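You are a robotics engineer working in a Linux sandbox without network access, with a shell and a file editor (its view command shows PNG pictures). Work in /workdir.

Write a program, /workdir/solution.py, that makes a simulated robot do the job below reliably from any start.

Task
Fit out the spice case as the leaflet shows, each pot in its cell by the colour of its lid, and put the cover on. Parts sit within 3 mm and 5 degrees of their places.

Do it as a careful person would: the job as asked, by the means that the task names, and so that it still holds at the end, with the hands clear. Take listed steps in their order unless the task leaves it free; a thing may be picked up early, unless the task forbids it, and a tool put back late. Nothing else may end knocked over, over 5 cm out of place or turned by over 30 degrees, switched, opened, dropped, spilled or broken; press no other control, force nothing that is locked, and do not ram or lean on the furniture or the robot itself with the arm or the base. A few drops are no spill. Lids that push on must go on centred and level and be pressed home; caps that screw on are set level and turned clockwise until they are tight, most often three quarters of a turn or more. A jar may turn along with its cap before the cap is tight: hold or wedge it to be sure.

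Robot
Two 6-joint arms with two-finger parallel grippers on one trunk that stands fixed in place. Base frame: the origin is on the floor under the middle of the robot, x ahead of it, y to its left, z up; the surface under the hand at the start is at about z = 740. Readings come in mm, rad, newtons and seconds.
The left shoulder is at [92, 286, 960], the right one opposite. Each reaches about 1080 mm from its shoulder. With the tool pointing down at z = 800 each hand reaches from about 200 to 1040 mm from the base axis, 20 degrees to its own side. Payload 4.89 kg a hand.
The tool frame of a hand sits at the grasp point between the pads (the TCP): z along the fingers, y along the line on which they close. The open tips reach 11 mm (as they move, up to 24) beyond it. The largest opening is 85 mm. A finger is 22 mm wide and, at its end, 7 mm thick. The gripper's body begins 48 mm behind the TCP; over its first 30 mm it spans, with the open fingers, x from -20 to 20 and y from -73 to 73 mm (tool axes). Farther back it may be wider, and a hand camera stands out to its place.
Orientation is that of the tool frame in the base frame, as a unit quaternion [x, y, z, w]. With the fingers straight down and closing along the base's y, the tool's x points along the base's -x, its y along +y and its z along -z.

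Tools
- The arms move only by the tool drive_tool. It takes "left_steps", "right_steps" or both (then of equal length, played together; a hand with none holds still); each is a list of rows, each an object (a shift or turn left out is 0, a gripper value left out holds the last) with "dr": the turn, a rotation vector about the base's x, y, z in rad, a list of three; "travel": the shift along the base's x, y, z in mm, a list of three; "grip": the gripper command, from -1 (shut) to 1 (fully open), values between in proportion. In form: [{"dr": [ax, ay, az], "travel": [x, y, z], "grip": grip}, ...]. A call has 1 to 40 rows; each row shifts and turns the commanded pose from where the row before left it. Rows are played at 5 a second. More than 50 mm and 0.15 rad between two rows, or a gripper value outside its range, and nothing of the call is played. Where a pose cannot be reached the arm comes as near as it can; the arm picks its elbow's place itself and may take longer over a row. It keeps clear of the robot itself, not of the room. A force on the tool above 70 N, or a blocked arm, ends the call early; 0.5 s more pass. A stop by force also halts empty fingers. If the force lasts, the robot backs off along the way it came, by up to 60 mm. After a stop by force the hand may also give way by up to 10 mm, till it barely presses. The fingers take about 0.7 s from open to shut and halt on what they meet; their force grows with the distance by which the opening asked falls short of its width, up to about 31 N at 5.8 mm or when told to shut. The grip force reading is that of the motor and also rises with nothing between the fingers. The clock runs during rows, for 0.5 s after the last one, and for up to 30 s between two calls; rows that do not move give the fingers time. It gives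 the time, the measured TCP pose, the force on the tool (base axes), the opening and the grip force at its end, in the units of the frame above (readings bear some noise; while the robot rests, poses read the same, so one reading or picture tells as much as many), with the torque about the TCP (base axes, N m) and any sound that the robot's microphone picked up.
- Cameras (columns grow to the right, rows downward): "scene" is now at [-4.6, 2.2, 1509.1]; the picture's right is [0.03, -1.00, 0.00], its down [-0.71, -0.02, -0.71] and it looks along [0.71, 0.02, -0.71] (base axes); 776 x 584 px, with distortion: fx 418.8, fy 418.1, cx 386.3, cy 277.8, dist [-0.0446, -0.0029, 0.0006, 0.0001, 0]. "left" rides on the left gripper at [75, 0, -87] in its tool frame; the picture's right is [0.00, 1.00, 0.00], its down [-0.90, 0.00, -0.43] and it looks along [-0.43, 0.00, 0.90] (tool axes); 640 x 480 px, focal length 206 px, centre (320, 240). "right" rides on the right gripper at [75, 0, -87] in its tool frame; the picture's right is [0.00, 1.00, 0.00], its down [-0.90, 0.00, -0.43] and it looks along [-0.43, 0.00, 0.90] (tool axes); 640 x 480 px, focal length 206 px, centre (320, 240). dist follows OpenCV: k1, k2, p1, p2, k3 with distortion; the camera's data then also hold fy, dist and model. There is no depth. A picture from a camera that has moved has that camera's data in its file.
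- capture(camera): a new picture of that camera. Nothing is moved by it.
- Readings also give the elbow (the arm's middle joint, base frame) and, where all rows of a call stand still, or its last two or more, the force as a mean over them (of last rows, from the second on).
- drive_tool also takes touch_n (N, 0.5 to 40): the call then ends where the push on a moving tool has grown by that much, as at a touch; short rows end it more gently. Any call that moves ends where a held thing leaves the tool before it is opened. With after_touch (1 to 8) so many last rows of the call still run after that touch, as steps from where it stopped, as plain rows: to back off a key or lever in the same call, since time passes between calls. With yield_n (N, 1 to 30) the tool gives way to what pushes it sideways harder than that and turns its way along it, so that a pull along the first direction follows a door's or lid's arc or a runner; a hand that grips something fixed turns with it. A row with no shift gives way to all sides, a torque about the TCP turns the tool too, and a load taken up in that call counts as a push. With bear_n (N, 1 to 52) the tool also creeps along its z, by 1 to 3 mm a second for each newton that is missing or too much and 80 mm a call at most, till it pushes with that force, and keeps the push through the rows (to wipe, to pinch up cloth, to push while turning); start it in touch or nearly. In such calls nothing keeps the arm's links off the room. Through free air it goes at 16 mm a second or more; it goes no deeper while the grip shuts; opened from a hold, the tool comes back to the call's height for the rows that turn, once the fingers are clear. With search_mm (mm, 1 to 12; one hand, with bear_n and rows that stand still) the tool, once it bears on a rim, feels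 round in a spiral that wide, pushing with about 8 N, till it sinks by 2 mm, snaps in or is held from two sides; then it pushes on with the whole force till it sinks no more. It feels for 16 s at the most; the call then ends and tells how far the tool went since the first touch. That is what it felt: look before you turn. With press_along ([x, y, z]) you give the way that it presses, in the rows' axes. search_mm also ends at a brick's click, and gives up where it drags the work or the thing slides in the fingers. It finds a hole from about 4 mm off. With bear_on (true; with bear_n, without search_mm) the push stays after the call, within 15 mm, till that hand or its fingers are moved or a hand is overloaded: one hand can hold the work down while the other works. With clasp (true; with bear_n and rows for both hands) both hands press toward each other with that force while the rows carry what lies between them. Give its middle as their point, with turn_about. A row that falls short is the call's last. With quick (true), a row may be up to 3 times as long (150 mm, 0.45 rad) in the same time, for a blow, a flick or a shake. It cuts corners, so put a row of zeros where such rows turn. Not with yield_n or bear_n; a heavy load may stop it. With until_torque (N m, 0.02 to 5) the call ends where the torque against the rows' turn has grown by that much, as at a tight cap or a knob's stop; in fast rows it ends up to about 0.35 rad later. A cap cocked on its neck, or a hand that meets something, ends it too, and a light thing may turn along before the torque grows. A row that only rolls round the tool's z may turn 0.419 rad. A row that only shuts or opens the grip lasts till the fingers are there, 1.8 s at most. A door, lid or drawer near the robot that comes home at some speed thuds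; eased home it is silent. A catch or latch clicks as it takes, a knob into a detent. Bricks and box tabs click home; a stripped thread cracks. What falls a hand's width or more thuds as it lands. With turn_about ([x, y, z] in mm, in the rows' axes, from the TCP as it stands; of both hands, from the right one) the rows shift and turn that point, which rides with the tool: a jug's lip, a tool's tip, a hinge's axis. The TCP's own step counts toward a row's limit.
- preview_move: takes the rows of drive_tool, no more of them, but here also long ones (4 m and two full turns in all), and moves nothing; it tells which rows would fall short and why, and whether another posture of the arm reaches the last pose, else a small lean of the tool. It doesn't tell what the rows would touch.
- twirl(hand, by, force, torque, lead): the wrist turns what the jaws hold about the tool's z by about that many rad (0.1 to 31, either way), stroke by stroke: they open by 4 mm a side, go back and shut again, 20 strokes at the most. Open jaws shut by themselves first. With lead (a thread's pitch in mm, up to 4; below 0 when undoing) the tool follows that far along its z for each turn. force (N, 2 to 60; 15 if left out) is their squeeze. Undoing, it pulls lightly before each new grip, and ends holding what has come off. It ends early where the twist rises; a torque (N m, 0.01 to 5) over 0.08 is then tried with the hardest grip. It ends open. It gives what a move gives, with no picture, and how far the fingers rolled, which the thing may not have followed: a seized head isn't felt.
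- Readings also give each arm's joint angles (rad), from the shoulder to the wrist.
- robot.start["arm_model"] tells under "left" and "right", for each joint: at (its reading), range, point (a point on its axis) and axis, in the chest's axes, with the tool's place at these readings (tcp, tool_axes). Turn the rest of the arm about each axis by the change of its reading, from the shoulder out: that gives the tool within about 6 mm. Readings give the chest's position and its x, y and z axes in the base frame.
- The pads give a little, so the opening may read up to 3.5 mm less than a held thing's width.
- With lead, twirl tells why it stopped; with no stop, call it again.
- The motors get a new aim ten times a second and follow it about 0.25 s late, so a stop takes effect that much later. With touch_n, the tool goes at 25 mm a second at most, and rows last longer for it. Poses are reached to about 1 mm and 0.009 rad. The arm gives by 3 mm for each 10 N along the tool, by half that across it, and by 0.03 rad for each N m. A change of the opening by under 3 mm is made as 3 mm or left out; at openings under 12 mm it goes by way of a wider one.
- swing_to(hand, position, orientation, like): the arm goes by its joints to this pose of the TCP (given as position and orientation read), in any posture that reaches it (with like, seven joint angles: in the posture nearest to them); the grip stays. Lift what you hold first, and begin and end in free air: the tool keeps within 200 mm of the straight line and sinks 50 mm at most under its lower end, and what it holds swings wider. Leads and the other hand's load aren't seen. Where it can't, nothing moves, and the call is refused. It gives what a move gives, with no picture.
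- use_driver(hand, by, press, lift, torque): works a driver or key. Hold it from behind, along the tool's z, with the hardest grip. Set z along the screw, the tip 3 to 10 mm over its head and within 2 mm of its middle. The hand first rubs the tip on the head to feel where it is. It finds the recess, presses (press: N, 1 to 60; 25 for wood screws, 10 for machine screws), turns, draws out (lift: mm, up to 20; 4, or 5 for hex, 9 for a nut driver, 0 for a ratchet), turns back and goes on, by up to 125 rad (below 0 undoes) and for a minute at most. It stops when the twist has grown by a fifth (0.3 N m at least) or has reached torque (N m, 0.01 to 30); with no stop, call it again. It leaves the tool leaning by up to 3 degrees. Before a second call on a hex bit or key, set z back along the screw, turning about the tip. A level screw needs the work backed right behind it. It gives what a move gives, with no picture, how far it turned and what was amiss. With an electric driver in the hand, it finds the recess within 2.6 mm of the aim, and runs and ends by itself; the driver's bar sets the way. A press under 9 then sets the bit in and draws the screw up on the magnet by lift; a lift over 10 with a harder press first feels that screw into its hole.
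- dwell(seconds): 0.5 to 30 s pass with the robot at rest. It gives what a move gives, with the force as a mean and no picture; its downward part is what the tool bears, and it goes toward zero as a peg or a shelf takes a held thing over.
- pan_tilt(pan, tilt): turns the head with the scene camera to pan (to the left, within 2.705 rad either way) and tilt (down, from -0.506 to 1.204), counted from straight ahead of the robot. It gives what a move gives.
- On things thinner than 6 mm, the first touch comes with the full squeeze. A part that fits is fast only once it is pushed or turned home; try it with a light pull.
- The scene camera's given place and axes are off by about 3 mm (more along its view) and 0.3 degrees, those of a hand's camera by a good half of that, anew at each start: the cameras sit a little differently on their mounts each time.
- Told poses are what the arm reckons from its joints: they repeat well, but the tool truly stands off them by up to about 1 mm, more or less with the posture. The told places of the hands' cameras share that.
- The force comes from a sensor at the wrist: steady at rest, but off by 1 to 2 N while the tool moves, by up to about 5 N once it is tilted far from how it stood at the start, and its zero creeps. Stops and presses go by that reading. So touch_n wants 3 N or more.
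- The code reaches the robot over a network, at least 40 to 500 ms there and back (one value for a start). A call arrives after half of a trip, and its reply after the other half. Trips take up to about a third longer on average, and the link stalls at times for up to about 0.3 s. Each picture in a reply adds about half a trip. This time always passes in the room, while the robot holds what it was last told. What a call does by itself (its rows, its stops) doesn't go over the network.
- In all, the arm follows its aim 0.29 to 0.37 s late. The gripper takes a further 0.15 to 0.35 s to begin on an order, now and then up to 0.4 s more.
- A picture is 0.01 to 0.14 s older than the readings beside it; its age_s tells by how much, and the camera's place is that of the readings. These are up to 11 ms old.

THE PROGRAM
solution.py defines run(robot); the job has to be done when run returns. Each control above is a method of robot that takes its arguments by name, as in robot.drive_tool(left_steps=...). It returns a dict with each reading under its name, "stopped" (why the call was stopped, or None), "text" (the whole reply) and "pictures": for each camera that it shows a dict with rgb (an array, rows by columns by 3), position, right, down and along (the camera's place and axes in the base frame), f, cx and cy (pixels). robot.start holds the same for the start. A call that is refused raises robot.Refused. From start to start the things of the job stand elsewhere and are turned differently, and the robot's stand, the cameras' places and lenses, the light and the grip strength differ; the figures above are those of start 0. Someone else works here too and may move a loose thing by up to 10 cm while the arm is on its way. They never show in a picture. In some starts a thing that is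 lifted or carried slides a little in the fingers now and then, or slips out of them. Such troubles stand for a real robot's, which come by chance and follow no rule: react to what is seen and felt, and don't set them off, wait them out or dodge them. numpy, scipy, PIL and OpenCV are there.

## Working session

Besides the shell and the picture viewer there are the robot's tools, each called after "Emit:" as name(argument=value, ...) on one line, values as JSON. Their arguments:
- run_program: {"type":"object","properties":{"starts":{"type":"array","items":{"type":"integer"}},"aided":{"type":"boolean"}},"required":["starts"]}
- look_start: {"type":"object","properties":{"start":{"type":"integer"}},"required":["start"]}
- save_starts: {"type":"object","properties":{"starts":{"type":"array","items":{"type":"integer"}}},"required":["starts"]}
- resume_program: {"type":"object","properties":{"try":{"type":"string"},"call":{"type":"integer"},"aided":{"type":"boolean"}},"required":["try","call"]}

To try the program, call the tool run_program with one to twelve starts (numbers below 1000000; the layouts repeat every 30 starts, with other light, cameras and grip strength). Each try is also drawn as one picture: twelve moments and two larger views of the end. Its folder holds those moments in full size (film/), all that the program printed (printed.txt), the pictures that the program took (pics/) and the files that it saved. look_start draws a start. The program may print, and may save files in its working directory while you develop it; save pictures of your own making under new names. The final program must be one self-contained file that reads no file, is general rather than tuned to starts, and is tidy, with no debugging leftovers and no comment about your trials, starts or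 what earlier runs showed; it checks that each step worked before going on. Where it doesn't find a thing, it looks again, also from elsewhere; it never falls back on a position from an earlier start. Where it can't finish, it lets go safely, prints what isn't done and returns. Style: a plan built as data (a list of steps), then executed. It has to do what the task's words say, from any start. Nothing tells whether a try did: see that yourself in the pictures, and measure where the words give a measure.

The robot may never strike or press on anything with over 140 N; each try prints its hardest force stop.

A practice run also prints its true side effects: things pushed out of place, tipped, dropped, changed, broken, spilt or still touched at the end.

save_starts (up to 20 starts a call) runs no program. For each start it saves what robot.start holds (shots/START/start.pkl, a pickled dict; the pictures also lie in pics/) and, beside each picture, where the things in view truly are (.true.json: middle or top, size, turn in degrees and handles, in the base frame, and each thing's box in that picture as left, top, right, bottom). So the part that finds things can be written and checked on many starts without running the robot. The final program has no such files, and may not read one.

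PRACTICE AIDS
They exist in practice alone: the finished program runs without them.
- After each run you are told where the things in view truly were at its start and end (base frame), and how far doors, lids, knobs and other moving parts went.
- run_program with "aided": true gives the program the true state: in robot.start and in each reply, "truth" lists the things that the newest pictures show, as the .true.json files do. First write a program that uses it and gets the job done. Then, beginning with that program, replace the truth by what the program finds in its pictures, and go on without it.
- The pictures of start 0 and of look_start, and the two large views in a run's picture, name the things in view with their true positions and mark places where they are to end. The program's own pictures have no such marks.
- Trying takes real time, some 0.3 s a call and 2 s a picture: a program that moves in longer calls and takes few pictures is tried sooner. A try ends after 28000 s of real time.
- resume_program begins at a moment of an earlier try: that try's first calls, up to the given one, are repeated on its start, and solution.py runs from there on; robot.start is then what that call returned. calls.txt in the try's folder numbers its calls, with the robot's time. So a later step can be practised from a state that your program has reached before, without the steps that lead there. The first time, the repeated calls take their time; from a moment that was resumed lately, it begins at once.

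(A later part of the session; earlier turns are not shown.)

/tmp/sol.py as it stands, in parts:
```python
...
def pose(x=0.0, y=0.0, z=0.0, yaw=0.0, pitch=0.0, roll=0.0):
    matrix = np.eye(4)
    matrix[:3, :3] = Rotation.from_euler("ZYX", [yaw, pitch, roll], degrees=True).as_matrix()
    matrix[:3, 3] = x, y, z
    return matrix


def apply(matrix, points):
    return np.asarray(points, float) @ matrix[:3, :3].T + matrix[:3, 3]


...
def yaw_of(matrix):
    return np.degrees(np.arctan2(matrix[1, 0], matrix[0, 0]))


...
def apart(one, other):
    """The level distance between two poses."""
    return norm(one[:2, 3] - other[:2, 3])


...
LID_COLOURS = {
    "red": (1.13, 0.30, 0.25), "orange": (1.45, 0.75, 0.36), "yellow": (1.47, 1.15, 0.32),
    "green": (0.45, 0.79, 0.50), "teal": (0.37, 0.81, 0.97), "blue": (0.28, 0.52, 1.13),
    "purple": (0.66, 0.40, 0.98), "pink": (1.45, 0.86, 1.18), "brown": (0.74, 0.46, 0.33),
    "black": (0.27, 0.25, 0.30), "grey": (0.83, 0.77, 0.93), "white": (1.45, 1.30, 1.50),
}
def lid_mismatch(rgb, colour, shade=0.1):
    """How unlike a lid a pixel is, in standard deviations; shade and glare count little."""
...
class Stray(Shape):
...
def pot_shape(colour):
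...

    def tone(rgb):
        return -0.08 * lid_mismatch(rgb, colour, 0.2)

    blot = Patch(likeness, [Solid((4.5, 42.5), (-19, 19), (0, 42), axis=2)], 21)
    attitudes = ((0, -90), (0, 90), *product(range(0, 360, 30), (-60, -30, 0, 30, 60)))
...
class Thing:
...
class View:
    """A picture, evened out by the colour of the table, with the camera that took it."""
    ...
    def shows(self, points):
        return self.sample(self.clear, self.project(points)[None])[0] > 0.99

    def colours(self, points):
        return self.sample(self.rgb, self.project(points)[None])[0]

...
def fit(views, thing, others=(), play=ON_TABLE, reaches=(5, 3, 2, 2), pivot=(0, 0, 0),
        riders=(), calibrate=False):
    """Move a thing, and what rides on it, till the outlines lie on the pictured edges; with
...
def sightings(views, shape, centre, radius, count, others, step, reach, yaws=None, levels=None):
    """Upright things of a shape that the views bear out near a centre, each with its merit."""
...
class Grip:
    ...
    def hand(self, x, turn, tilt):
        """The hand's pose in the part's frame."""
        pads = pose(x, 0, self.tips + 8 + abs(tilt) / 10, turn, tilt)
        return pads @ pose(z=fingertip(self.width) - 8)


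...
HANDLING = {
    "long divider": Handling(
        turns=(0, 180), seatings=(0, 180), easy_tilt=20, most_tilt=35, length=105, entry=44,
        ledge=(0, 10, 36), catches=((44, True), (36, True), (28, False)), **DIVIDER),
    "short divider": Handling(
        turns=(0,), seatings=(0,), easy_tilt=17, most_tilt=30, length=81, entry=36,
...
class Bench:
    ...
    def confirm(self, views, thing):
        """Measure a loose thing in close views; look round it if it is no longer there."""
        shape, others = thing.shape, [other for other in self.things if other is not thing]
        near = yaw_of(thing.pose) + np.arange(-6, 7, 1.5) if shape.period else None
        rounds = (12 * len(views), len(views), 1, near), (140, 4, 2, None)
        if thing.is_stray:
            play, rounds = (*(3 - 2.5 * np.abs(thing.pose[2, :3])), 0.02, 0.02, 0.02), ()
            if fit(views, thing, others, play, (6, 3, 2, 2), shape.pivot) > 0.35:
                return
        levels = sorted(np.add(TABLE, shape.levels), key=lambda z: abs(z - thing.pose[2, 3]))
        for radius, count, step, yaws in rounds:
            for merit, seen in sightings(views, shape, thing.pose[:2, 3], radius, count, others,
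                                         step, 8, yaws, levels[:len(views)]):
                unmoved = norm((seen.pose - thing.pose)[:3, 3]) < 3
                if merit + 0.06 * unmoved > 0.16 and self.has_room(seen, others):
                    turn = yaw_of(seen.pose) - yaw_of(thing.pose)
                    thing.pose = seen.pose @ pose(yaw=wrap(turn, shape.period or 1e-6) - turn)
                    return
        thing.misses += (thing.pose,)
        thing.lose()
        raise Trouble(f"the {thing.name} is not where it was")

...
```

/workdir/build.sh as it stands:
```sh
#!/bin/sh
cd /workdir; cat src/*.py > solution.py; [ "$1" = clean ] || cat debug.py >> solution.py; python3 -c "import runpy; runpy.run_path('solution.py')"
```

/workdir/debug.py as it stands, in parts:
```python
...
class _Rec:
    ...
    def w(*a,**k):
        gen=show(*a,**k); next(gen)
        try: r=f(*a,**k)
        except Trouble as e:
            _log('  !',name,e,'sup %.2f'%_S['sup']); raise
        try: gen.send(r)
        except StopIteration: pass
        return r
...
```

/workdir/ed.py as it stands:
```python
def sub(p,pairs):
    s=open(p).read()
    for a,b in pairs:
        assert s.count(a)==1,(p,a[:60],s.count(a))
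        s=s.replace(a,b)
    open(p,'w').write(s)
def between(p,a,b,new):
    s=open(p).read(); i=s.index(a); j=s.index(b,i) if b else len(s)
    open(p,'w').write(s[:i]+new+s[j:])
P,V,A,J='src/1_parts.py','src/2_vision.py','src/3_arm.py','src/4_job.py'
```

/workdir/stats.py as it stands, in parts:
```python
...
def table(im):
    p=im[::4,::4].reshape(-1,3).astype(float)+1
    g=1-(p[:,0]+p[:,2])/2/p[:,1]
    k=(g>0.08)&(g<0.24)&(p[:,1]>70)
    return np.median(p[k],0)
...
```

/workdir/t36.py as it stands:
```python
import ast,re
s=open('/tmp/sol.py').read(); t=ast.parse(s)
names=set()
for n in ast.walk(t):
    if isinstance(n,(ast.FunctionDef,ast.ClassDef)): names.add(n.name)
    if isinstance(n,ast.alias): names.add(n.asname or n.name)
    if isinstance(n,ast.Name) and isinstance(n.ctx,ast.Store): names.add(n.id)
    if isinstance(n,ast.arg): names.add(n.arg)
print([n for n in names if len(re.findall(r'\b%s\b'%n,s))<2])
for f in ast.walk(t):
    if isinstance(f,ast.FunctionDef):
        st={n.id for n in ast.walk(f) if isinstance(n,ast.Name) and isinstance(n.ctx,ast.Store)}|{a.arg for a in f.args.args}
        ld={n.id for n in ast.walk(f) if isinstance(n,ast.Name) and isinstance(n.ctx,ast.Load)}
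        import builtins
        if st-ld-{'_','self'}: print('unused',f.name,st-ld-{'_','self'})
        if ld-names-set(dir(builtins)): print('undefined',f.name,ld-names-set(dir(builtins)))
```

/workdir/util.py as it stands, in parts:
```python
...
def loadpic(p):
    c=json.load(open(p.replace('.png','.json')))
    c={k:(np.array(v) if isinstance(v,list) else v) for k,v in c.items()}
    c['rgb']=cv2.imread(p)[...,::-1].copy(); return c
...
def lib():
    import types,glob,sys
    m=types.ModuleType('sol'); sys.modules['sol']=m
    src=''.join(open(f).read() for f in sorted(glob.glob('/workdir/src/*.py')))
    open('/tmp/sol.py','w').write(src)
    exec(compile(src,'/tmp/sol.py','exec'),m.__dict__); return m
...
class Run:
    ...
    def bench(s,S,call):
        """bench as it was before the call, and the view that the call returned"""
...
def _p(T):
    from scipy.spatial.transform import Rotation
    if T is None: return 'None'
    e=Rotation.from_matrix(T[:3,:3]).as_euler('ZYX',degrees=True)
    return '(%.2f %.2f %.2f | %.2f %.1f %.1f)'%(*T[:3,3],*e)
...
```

View /tmp/m.png

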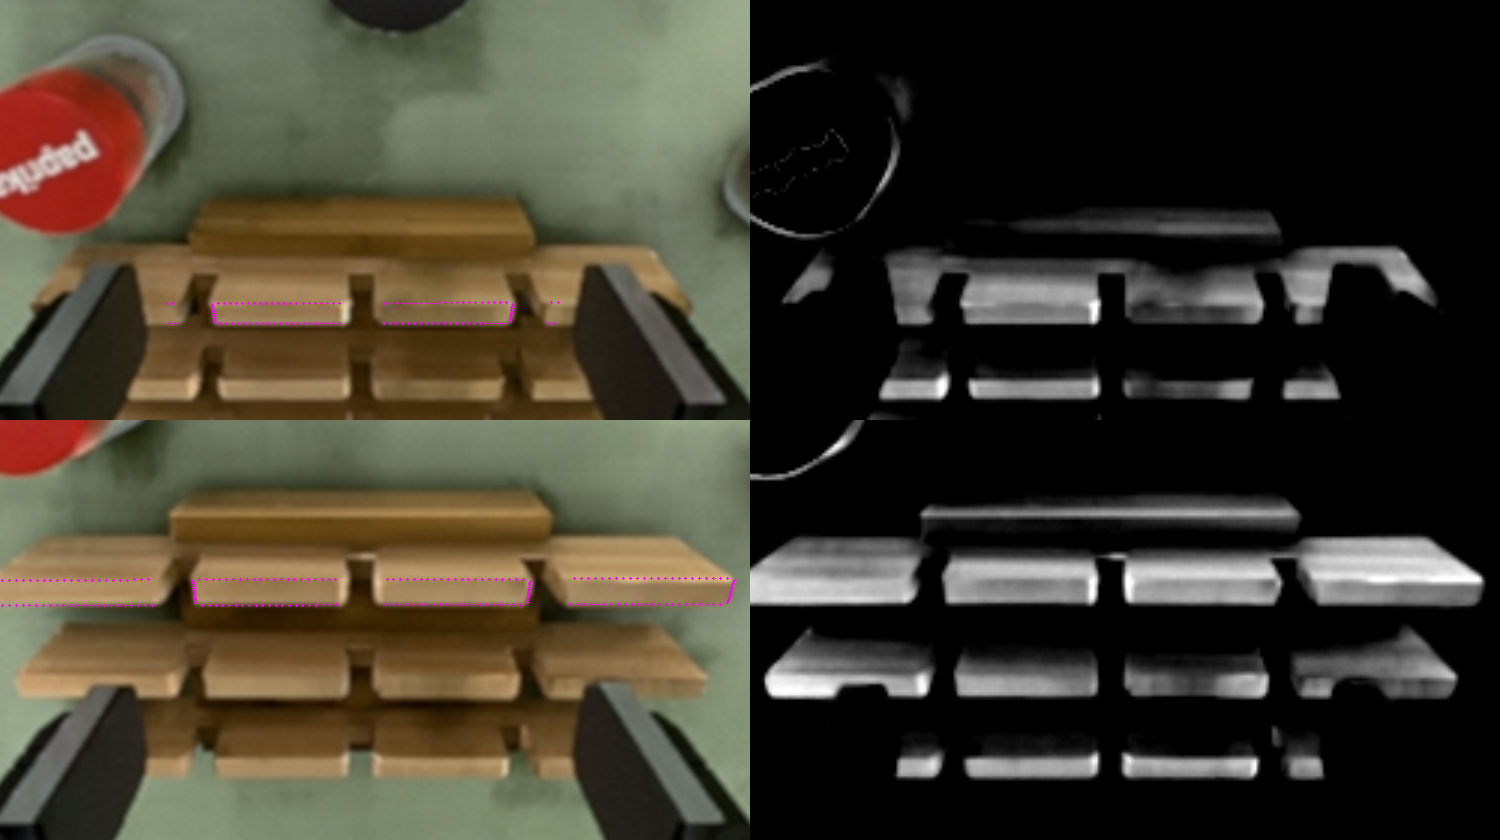

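```bash
cd /workdir && cat > t60.py <<'E'
import util,numpy as np,re,glob,pickle
from util import _p
S=util.lib()
cases=[]
for d in sorted(glob.glob('runs/03[89]_*')):
    R=util.Run(d[5:8]+':'+d.split('start')[1]); txt=open(d+'/printed.txt').read()
    c=int(re.findall(r'\[c(\d+).*confirm grey',txt)[0]); s=int(re.findall(r'\[c(\d+).*seat grey',txt)[0])
    sec=txt.split('STEP grey pot')[1].split('STEP white')[0]; h=int(re.findall(r'\[c(\d+).*held change',sec)[-1])
    sv=int(re.findall(r'\[c(\d+).*case change',txt)[0]); ov=[R.bench(S,i)[2] for i in [i for i in R.pic if i<=sv][-7:]]
    cases.append((R.bench(S,c),R.bench(S,h),R.bench(S,s),(R.bench(S,int(re.findall(r'\[c(\d+).*STEP',txt)[0])+1)[0],ov)))
R=util.Run('48:86'); b86,_,_=R.bench(S,len(R.L)-1)
v86=S.View(util.loadpic('runs/047_start86/pics/467_left.png'),b86.table,b86.arms[0].mount,56)
g=lambda b:[p for p in b.parts if p.name=='grey pot'][0]
def col(t,v): return np.median(v.colours(S.apply(t.pose,[(x,y,65.6) for x in range(-14,15,2) for y in range(-14,15,2)])),0)
for k in range(3): A=np.array([col(g(c[k][0]),c[k][2]) for c in cases]); print(k,A.mean(0),A.std(0),A.min(0),A.max(0))
A=np.array([col(g(c[3][0]),v) for c in cases for v in c[3][1] if v.shows(S.apply(g(c[3][0]).pose,[(0,0,65)]))[0]]); print('survey',A.mean(0),A.std(0))
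def conf(b,v):
    t=g(b); r=S.sightings([v],t.shape,t.pose[:2,3],12,1,[o for o in b.things if o is not t],1,8); return r[0][0] if r else 0
def sup(b,v,play):
    t=g(b); x=S.Thing('x',t.shape,t.pose); return S.fit([v],x,[o for o in b.things if o is not t],play,(5,3,2,2))
def surv(b,ov):
    t=g(b); r=S.sightings(ov,t.shape,b.table.pose[:2,3],680,3,[b.case],3,3)
    return max([m for m,s in r if S.apart(s.pose,t.pose)<8]+[0]),max([m for m,s in r if S.apart(s.pose,t.pose)>8]+[0])
for ref in (0.83,0.77,0.93),(0.79,0.73,0.89),(0.76,0.70,0.86),(0.72,0.66,0.81):
    S.LID_COLOURS['grey']=ref
    a=np.sort([conf(c[0][0],c[0][2]) for c in cases]); h=np.sort([sup(c[1][0],c[1][2],S.HANDLING['pot'].play) for c in cases]); s=np.sort([sup(c[2][0],c[2][2],(3,3,1.5,.01,.02,.02)) for c in cases])
    u=np.array([surv(*c[3]) for c in cases])
    print(ref,'86: %.2f'%conf(b86,v86),'\n confirm',a[:4],a.mean().round(2),'held',h[:4],h.mean().round(2),'seat',s[:4],s.mean().round(2),'\n survey',np.sort(u[:,0])[:4],u[:,0].mean().round(2),'false',np.sort(u[:,1])[-4:],flush=True)
E
python3 t60.py
```

```text
0 [0.77 0.71 0.85] [0.06 0.06 0.07] [0.68 0.63 0.74] [0.89 0.83 0.99]
1 [0.55 0.52 0.61] [0.1  0.09 0.11] [0.38 0.35 0.39] [0.73 0.68 0.79]
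2 [0.78 0.73 0.87] [0.07 0.06 0.07] [0.65 0.61 0.73] [0.93 0.86 1.01]
survey [0.89 0.83 1.  ] [0.06 0.06 0.07]
(0.83, 0.77, 0.93) 86: 0.00 
 confirm [0.22 0.25 0.26 0.27] 0.39 held [0.72 0.73 0.76 0.76] 0.83 seat [0.66 0.7  0.71 0.73] 0.78 
 survey [0.24 0.24 0.26 0.26] 0.32 false [0.1  0.1  0.1  0.12]
(0.79, 0.73, 0.89) 86: 0.17 
 confirm [0.25 0.26 0.27 0.29] 0.42 held [0.73 0.73 0.78 0.78] 0.84 seat [0.65 0.69 0.71 0.71] 0.77 
 survey [0.23 0.23 0.24 0.24] 0.29 false [0.09 0.09 0.09 0.1 ]
(0.76, 0.7, 0.86) 86: 0.19 
 confirm [0.27 0.28 0.29 0.3 ] 0.44 held [0.73 0.74 0.78 0.79] 0.85 seat [0.65 0.69 0.7  0.7 ] 0.77 
 survey [0.   0.19 0.22 0.22] 0.26 false [0.1  0.1  0.11 0.13]
(0.72, 0.66, 0.81) 86: 0.22 
 confirm [0.27 0.29 0.29 0.32] 0.44 held [0.75 0.75 0.79 0.81] 0.86 seat [0.65 0.68 0.68 0.68] 0.76 
 survey [0. 0. 0. 0.] 0.15 false [0.11 0.12 0.12 0.17]
```

```bash
cd /workdir && cat > t61.py <<'E'
import util,numpy as np,re,glob,collections
S=util.lib(); lm=S.lid_mismatch; K=[1]
S.lid_mismatch=lambda rgb,c,shade=0.1: lm(rgb*(K[0] if shade>0.15 else 1),c,shade)
KS=(1,1.1,1.2); out=collections.defaultdict(list)
for d in sorted(glob.glob('runs/03[89]_*')):
    R=util.Run(d[5:8]+':'+d.split('start')[1]); txt=open(d+'/printed.txt').read()
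    sv=int(re.findall(r'\[c(\d+).*case change',txt)[0]); ov=[R.bench(S,i)[2] for i in [i for i in R.pic if i<=sv][-7:]]
    b0=R.bench(S,int(re.findall(r'\[c(\d+).*STEP',txt)[0])+1)[0]
    for col in S.LID_COLOURS:
        g=lambda b:[p for p in b.parts if p.name==col+' pot'][0]
        c=int(re.findall(r'\[c(\d+).*confirm '+col,txt)[-1]); s=int(re.findall(r'\[c(\d+).*seat '+col,txt)[0])
        sec=txt.split('STEP %s pot'%col)[-1].split('STEP')[0]; h=int(re.findall(r'\[c(\d+).*held change',sec)[-1])
        for what,call in (('confirm',c),('held',h),('seat',s),('survey',0)):
            b,_,v=R.bench(S,call) if call else (b0,0,0); V=[v] if call else ov; t=g(b); O=[o for o in b.things if o is not t]; r=[]
            if t.pose is None: continue
            for K[0] in KS:
                x=S.Thing('x',t.shape,t.pose); r.append(S.fit(V,x,O,(3,3,1.5,.01,.02,.02),(5,3,2,2)))
            out[col,what].append(r)
for col in S.LID_COLOURS:
    print('%-7s'%col,' | '.join('%s %s %s'%(w[:4],np.mean(out[col,w],0),np.sort(out[col,w],0)[1]) for w in ('confirm','held','seat','survey')))
R=util.Run('48:86'); b,_,_=R.bench(S,len(R.L)-1); v=S.View(util.loadpic('runs/047_start86/pics/467_left.png'),b.table,b.arms[0].mount,56); t=[p for p in b.parts if p.name=='grey pot'][0]
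for K[0] in KS: print([m for m,_ in S.sightings([v],t.shape,t.pose[:2,3],12,1,[],1,8)])
E
python3 t61.py
```

```text
red     conf [0.9  0.9  0.88] [0.79 0.79 0.72] | held [0.81 0.83 0.84] [0.53 0.56 0.59] | seat [0.77 0.75 0.72] [0.66 0.62 0.61] | surv [0.85 0.86 0.86] [0.78 0.79 0.79]
orange  conf [0.92 0.92 0.92] [0.87 0.87 0.87] | held [0.83 0.86 0.88] [0.64 0.7  0.74] | seat [0.82 0.82 0.79] [0.69 0.72 0.71] | surv [0.89 0.9  0.91] [0.78 0.79 0.8 ]
yellow  conf [0.86 0.84 0.81] [0.75 0.7  0.71] | held [0.81 0.84 0.84] [0.6  0.64 0.64] | seat [0.85 0.86 0.83] [0.71 0.72 0.68] | surv [0.78 0.78 0.77] [0.56 0.57 0.61]
green   conf [0.91 0.92 0.93] [0.85 0.85 0.87] | held [0.79 0.85 0.88] [0.7  0.76 0.8 ] | seat [0.73 0.74 0.73] [0.65 0.66 0.64] | surv [0.81 0.83 0.85] [0.65 0.65 0.67]
teal    conf [0.93 0.92 0.92] [0.89 0.89 0.87] | held [0.94 0.94 0.95] [0.89 0.9  0.89] | seat [0.84 0.83 0.82] [0.74 0.74 0.72] | surv [0.89 0.89 0.89] [0.71 0.71 0.71]
blue    conf [0.94 0.94 0.93] [0.88 0.88 0.88] | held [0.89 0.9  0.91] [0.81 0.79 0.78] | seat [0.73 0.74 0.73] [0.63 0.61 0.6 ] | surv [0.92 0.93 0.92] [0.81 0.81 0.8 ]
purple  conf [0.95 0.94 0.94] [0.9  0.89 0.89] | held [0.89 0.9  0.91] [0.84 0.85 0.87] | seat [0.76 0.76 0.75] [0.65 0.66 0.65] | surv [0.88 0.89 0.9 ] [0.78 0.79 0.8 ]
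pink    conf [0.93 0.95 0.96] [0.87 0.9  0.91] | held [0.88 0.91 0.92] [0.81 0.86 0.88] | seat [0.82 0.82 0.82] [0.71 0.72 0.68] | surv [0.87 0.89 0.9 ] [0.74 0.77 0.78]
brown   conf [0.91 0.91 0.91] [0.85 0.85 0.85] | held [0.68 0.72 0.73] [0.56 0.6  0.62] | seat [0.56 0.56 0.54] [0.44 0.45 0.43] | surv [0.84 0.85 0.85] [0.75 0.76 0.76]
black   conf [0.87 0.89 0.9 ] [0.77 0.78 0.81] | held [0.52 0.55 0.57] [0.39 0.42 0.45] | seat [0.53 0.54 0.55] [0.41 0.42 0.43] | surv [0.75 0.76 0.76] [0.65 0.64 0.65]
grey    conf [0.65 0.76 0.8 ] [0.46 0.63 0.7 ] | held [0.83 0.87 0.89] [0.73 0.76 0.82] | seat [0.78 0.77 0.76] [0.7  0.68 0.66] | surv [0.68 0.7  0.71] [0.58 0.64 0.63]
white   conf [0.87 0.89 0.88] [0.65 0.74 0.73] | held [0.76 0.8  0.83] [0.59 0.64 0.69] | seat [0.91 0.91 0.9 ] [0.74 0.75 0.73] | surv [0.86 0.85 0.83] [0.76 0.76 0.72]
[]
[np.float64(0.2163168015508008)]
[np.float64(0.3137957230641)]
```

```bash
cd /workdir && PYTHONPATH=. python3 - <<'E'
from ed import *
sub(P,[('''    def tone(rgb):
        return -0.08 * lid_mismatch(rgb, colour, 0.2)
''','''    def tone(rgb):
        """Edges are measured from close by, where the hand shades the lid."""
        return -0.08 * lid_mismatch(1.15 * rgb, colour, 0.2)
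''')])
sub(J,[('''        near = yaw_of(thing.pose) + np.arange(-6, 7, 1.5) if shape.period else None
        rounds = (12 * len(views), len(views), 1, near), (140, 4, 2, None)
''','''        yaw = yaw_of(thing.pose)
        near = yaw + np.arange(-6, 7, 1.5) if shape.period else None
        rounds = (12 * len(views), len(views), 1, near), (1, 1, 1, [yaw]), (140, 4, 2, None)
'''),('''                    turn = yaw_of(seen.pose) - yaw_of(thing.pose)
''','''                    turn = yaw_of(seen.pose) - yaw
''')])
E
cat > t62.py <<'E'
"""replay every logged confirm with the present code"""
import util,numpy as np,re,glob
from util import _p
S=util.lib(); n=0
for d in sorted(glob.glob('runs/03[89]_*'))+['runs/048_start100']:
    R=util.Run(d[5:8]+':'+d.split('start')[1]); lines=open(d+'/printed.txt').read().split('\n'); last=''
    for l in lines:
        m=re.match(r'\[c(\d+).*confirm (\D+) \(([-\d. ]+) \|.*moved \(([-\d. ]+) \|',l); f=re.match(r'\[c(\d+).*! confirm the (\D+) is not',l)
        if m or f:
            c=int((m or f)[1]); b,arm,v=R.bench(S,c); V=[v]
            if ' pick ' not in last: V=[R.bench(S,i)[2] for i in [i for i in R.pic if i<c][-1:]]+V
            T=[p for p in b.things if p.name==(m or f)[2] and not p.fitted]
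            want=np.array(m[3].split(),float) if m else arm.hand[:3,3]
            t=min(T,key=lambda p:abs(np.linalg.norm(p.pose[:3,3]-want)-(np.linalg.norm(np.array(m[4].split(),float)) if m else 0))); n+=1
            try:
                b.confirm(V,t)
                if f or np.linalg.norm(t.pose[:3,3]-want)>0.7: print(d,l[:130],'->',_p(t.pose))
            except S.Trouble as e: print(d,l[:130],'->',e)
        if m or f or ' pick ' in l or 'STEP' in l or 'picked' in l: last=l
print(n)
E
python3 t62.py
```

```text
runs/038_start65 [c527 p138 t1108]   confirm brown pot (632.83 169.24 742.04 | 88.34 7.0 -0.1) moved (0.29 0.49 -0.14 | -0.30 -0.6 0.0) [0.33] -> (633.13 170.18 741.86 | 88.46 6.9 -0.1)
runs/038_start73 [c420 p112 t919]   ! confirm the white pot is not where it was sup 0.86 -> the white pot is not where it was
runs/039_start79 [c317 p88 t593]   confirm yellow pot (544.30 160.14 739.98 | 45.00 0.0 0.0) moved (-0.10 0.28 -0.10 | -0.00 0.0 -0.0) [0.66] -> (544.86 160.39 740.31 | 45.00 0.0 0.0)
runs/048_start100 [c41 p19 t105]   ! confirm the long divider is not where it was sup 0.50 -> (790.47 204.57 758.48 | 63.49 0.0 -0.0)
704
```

```bash
cd /workdir && grep -nE '.{101,}' src/*.py; python3 -c "import util; util.lib()"; python3 t36.py; ./build.sh clean; cp solution.py clean_v4.py; tail -3 solution.py
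```

```text
[]
undefined run {'trouble'}
undefined order {'refusal'}
undefined see_through {'trouble'}
        print("Not done:", ", ".join(step.part for step in undone))
    else:
        print("The case is fitted out and covered.")
```

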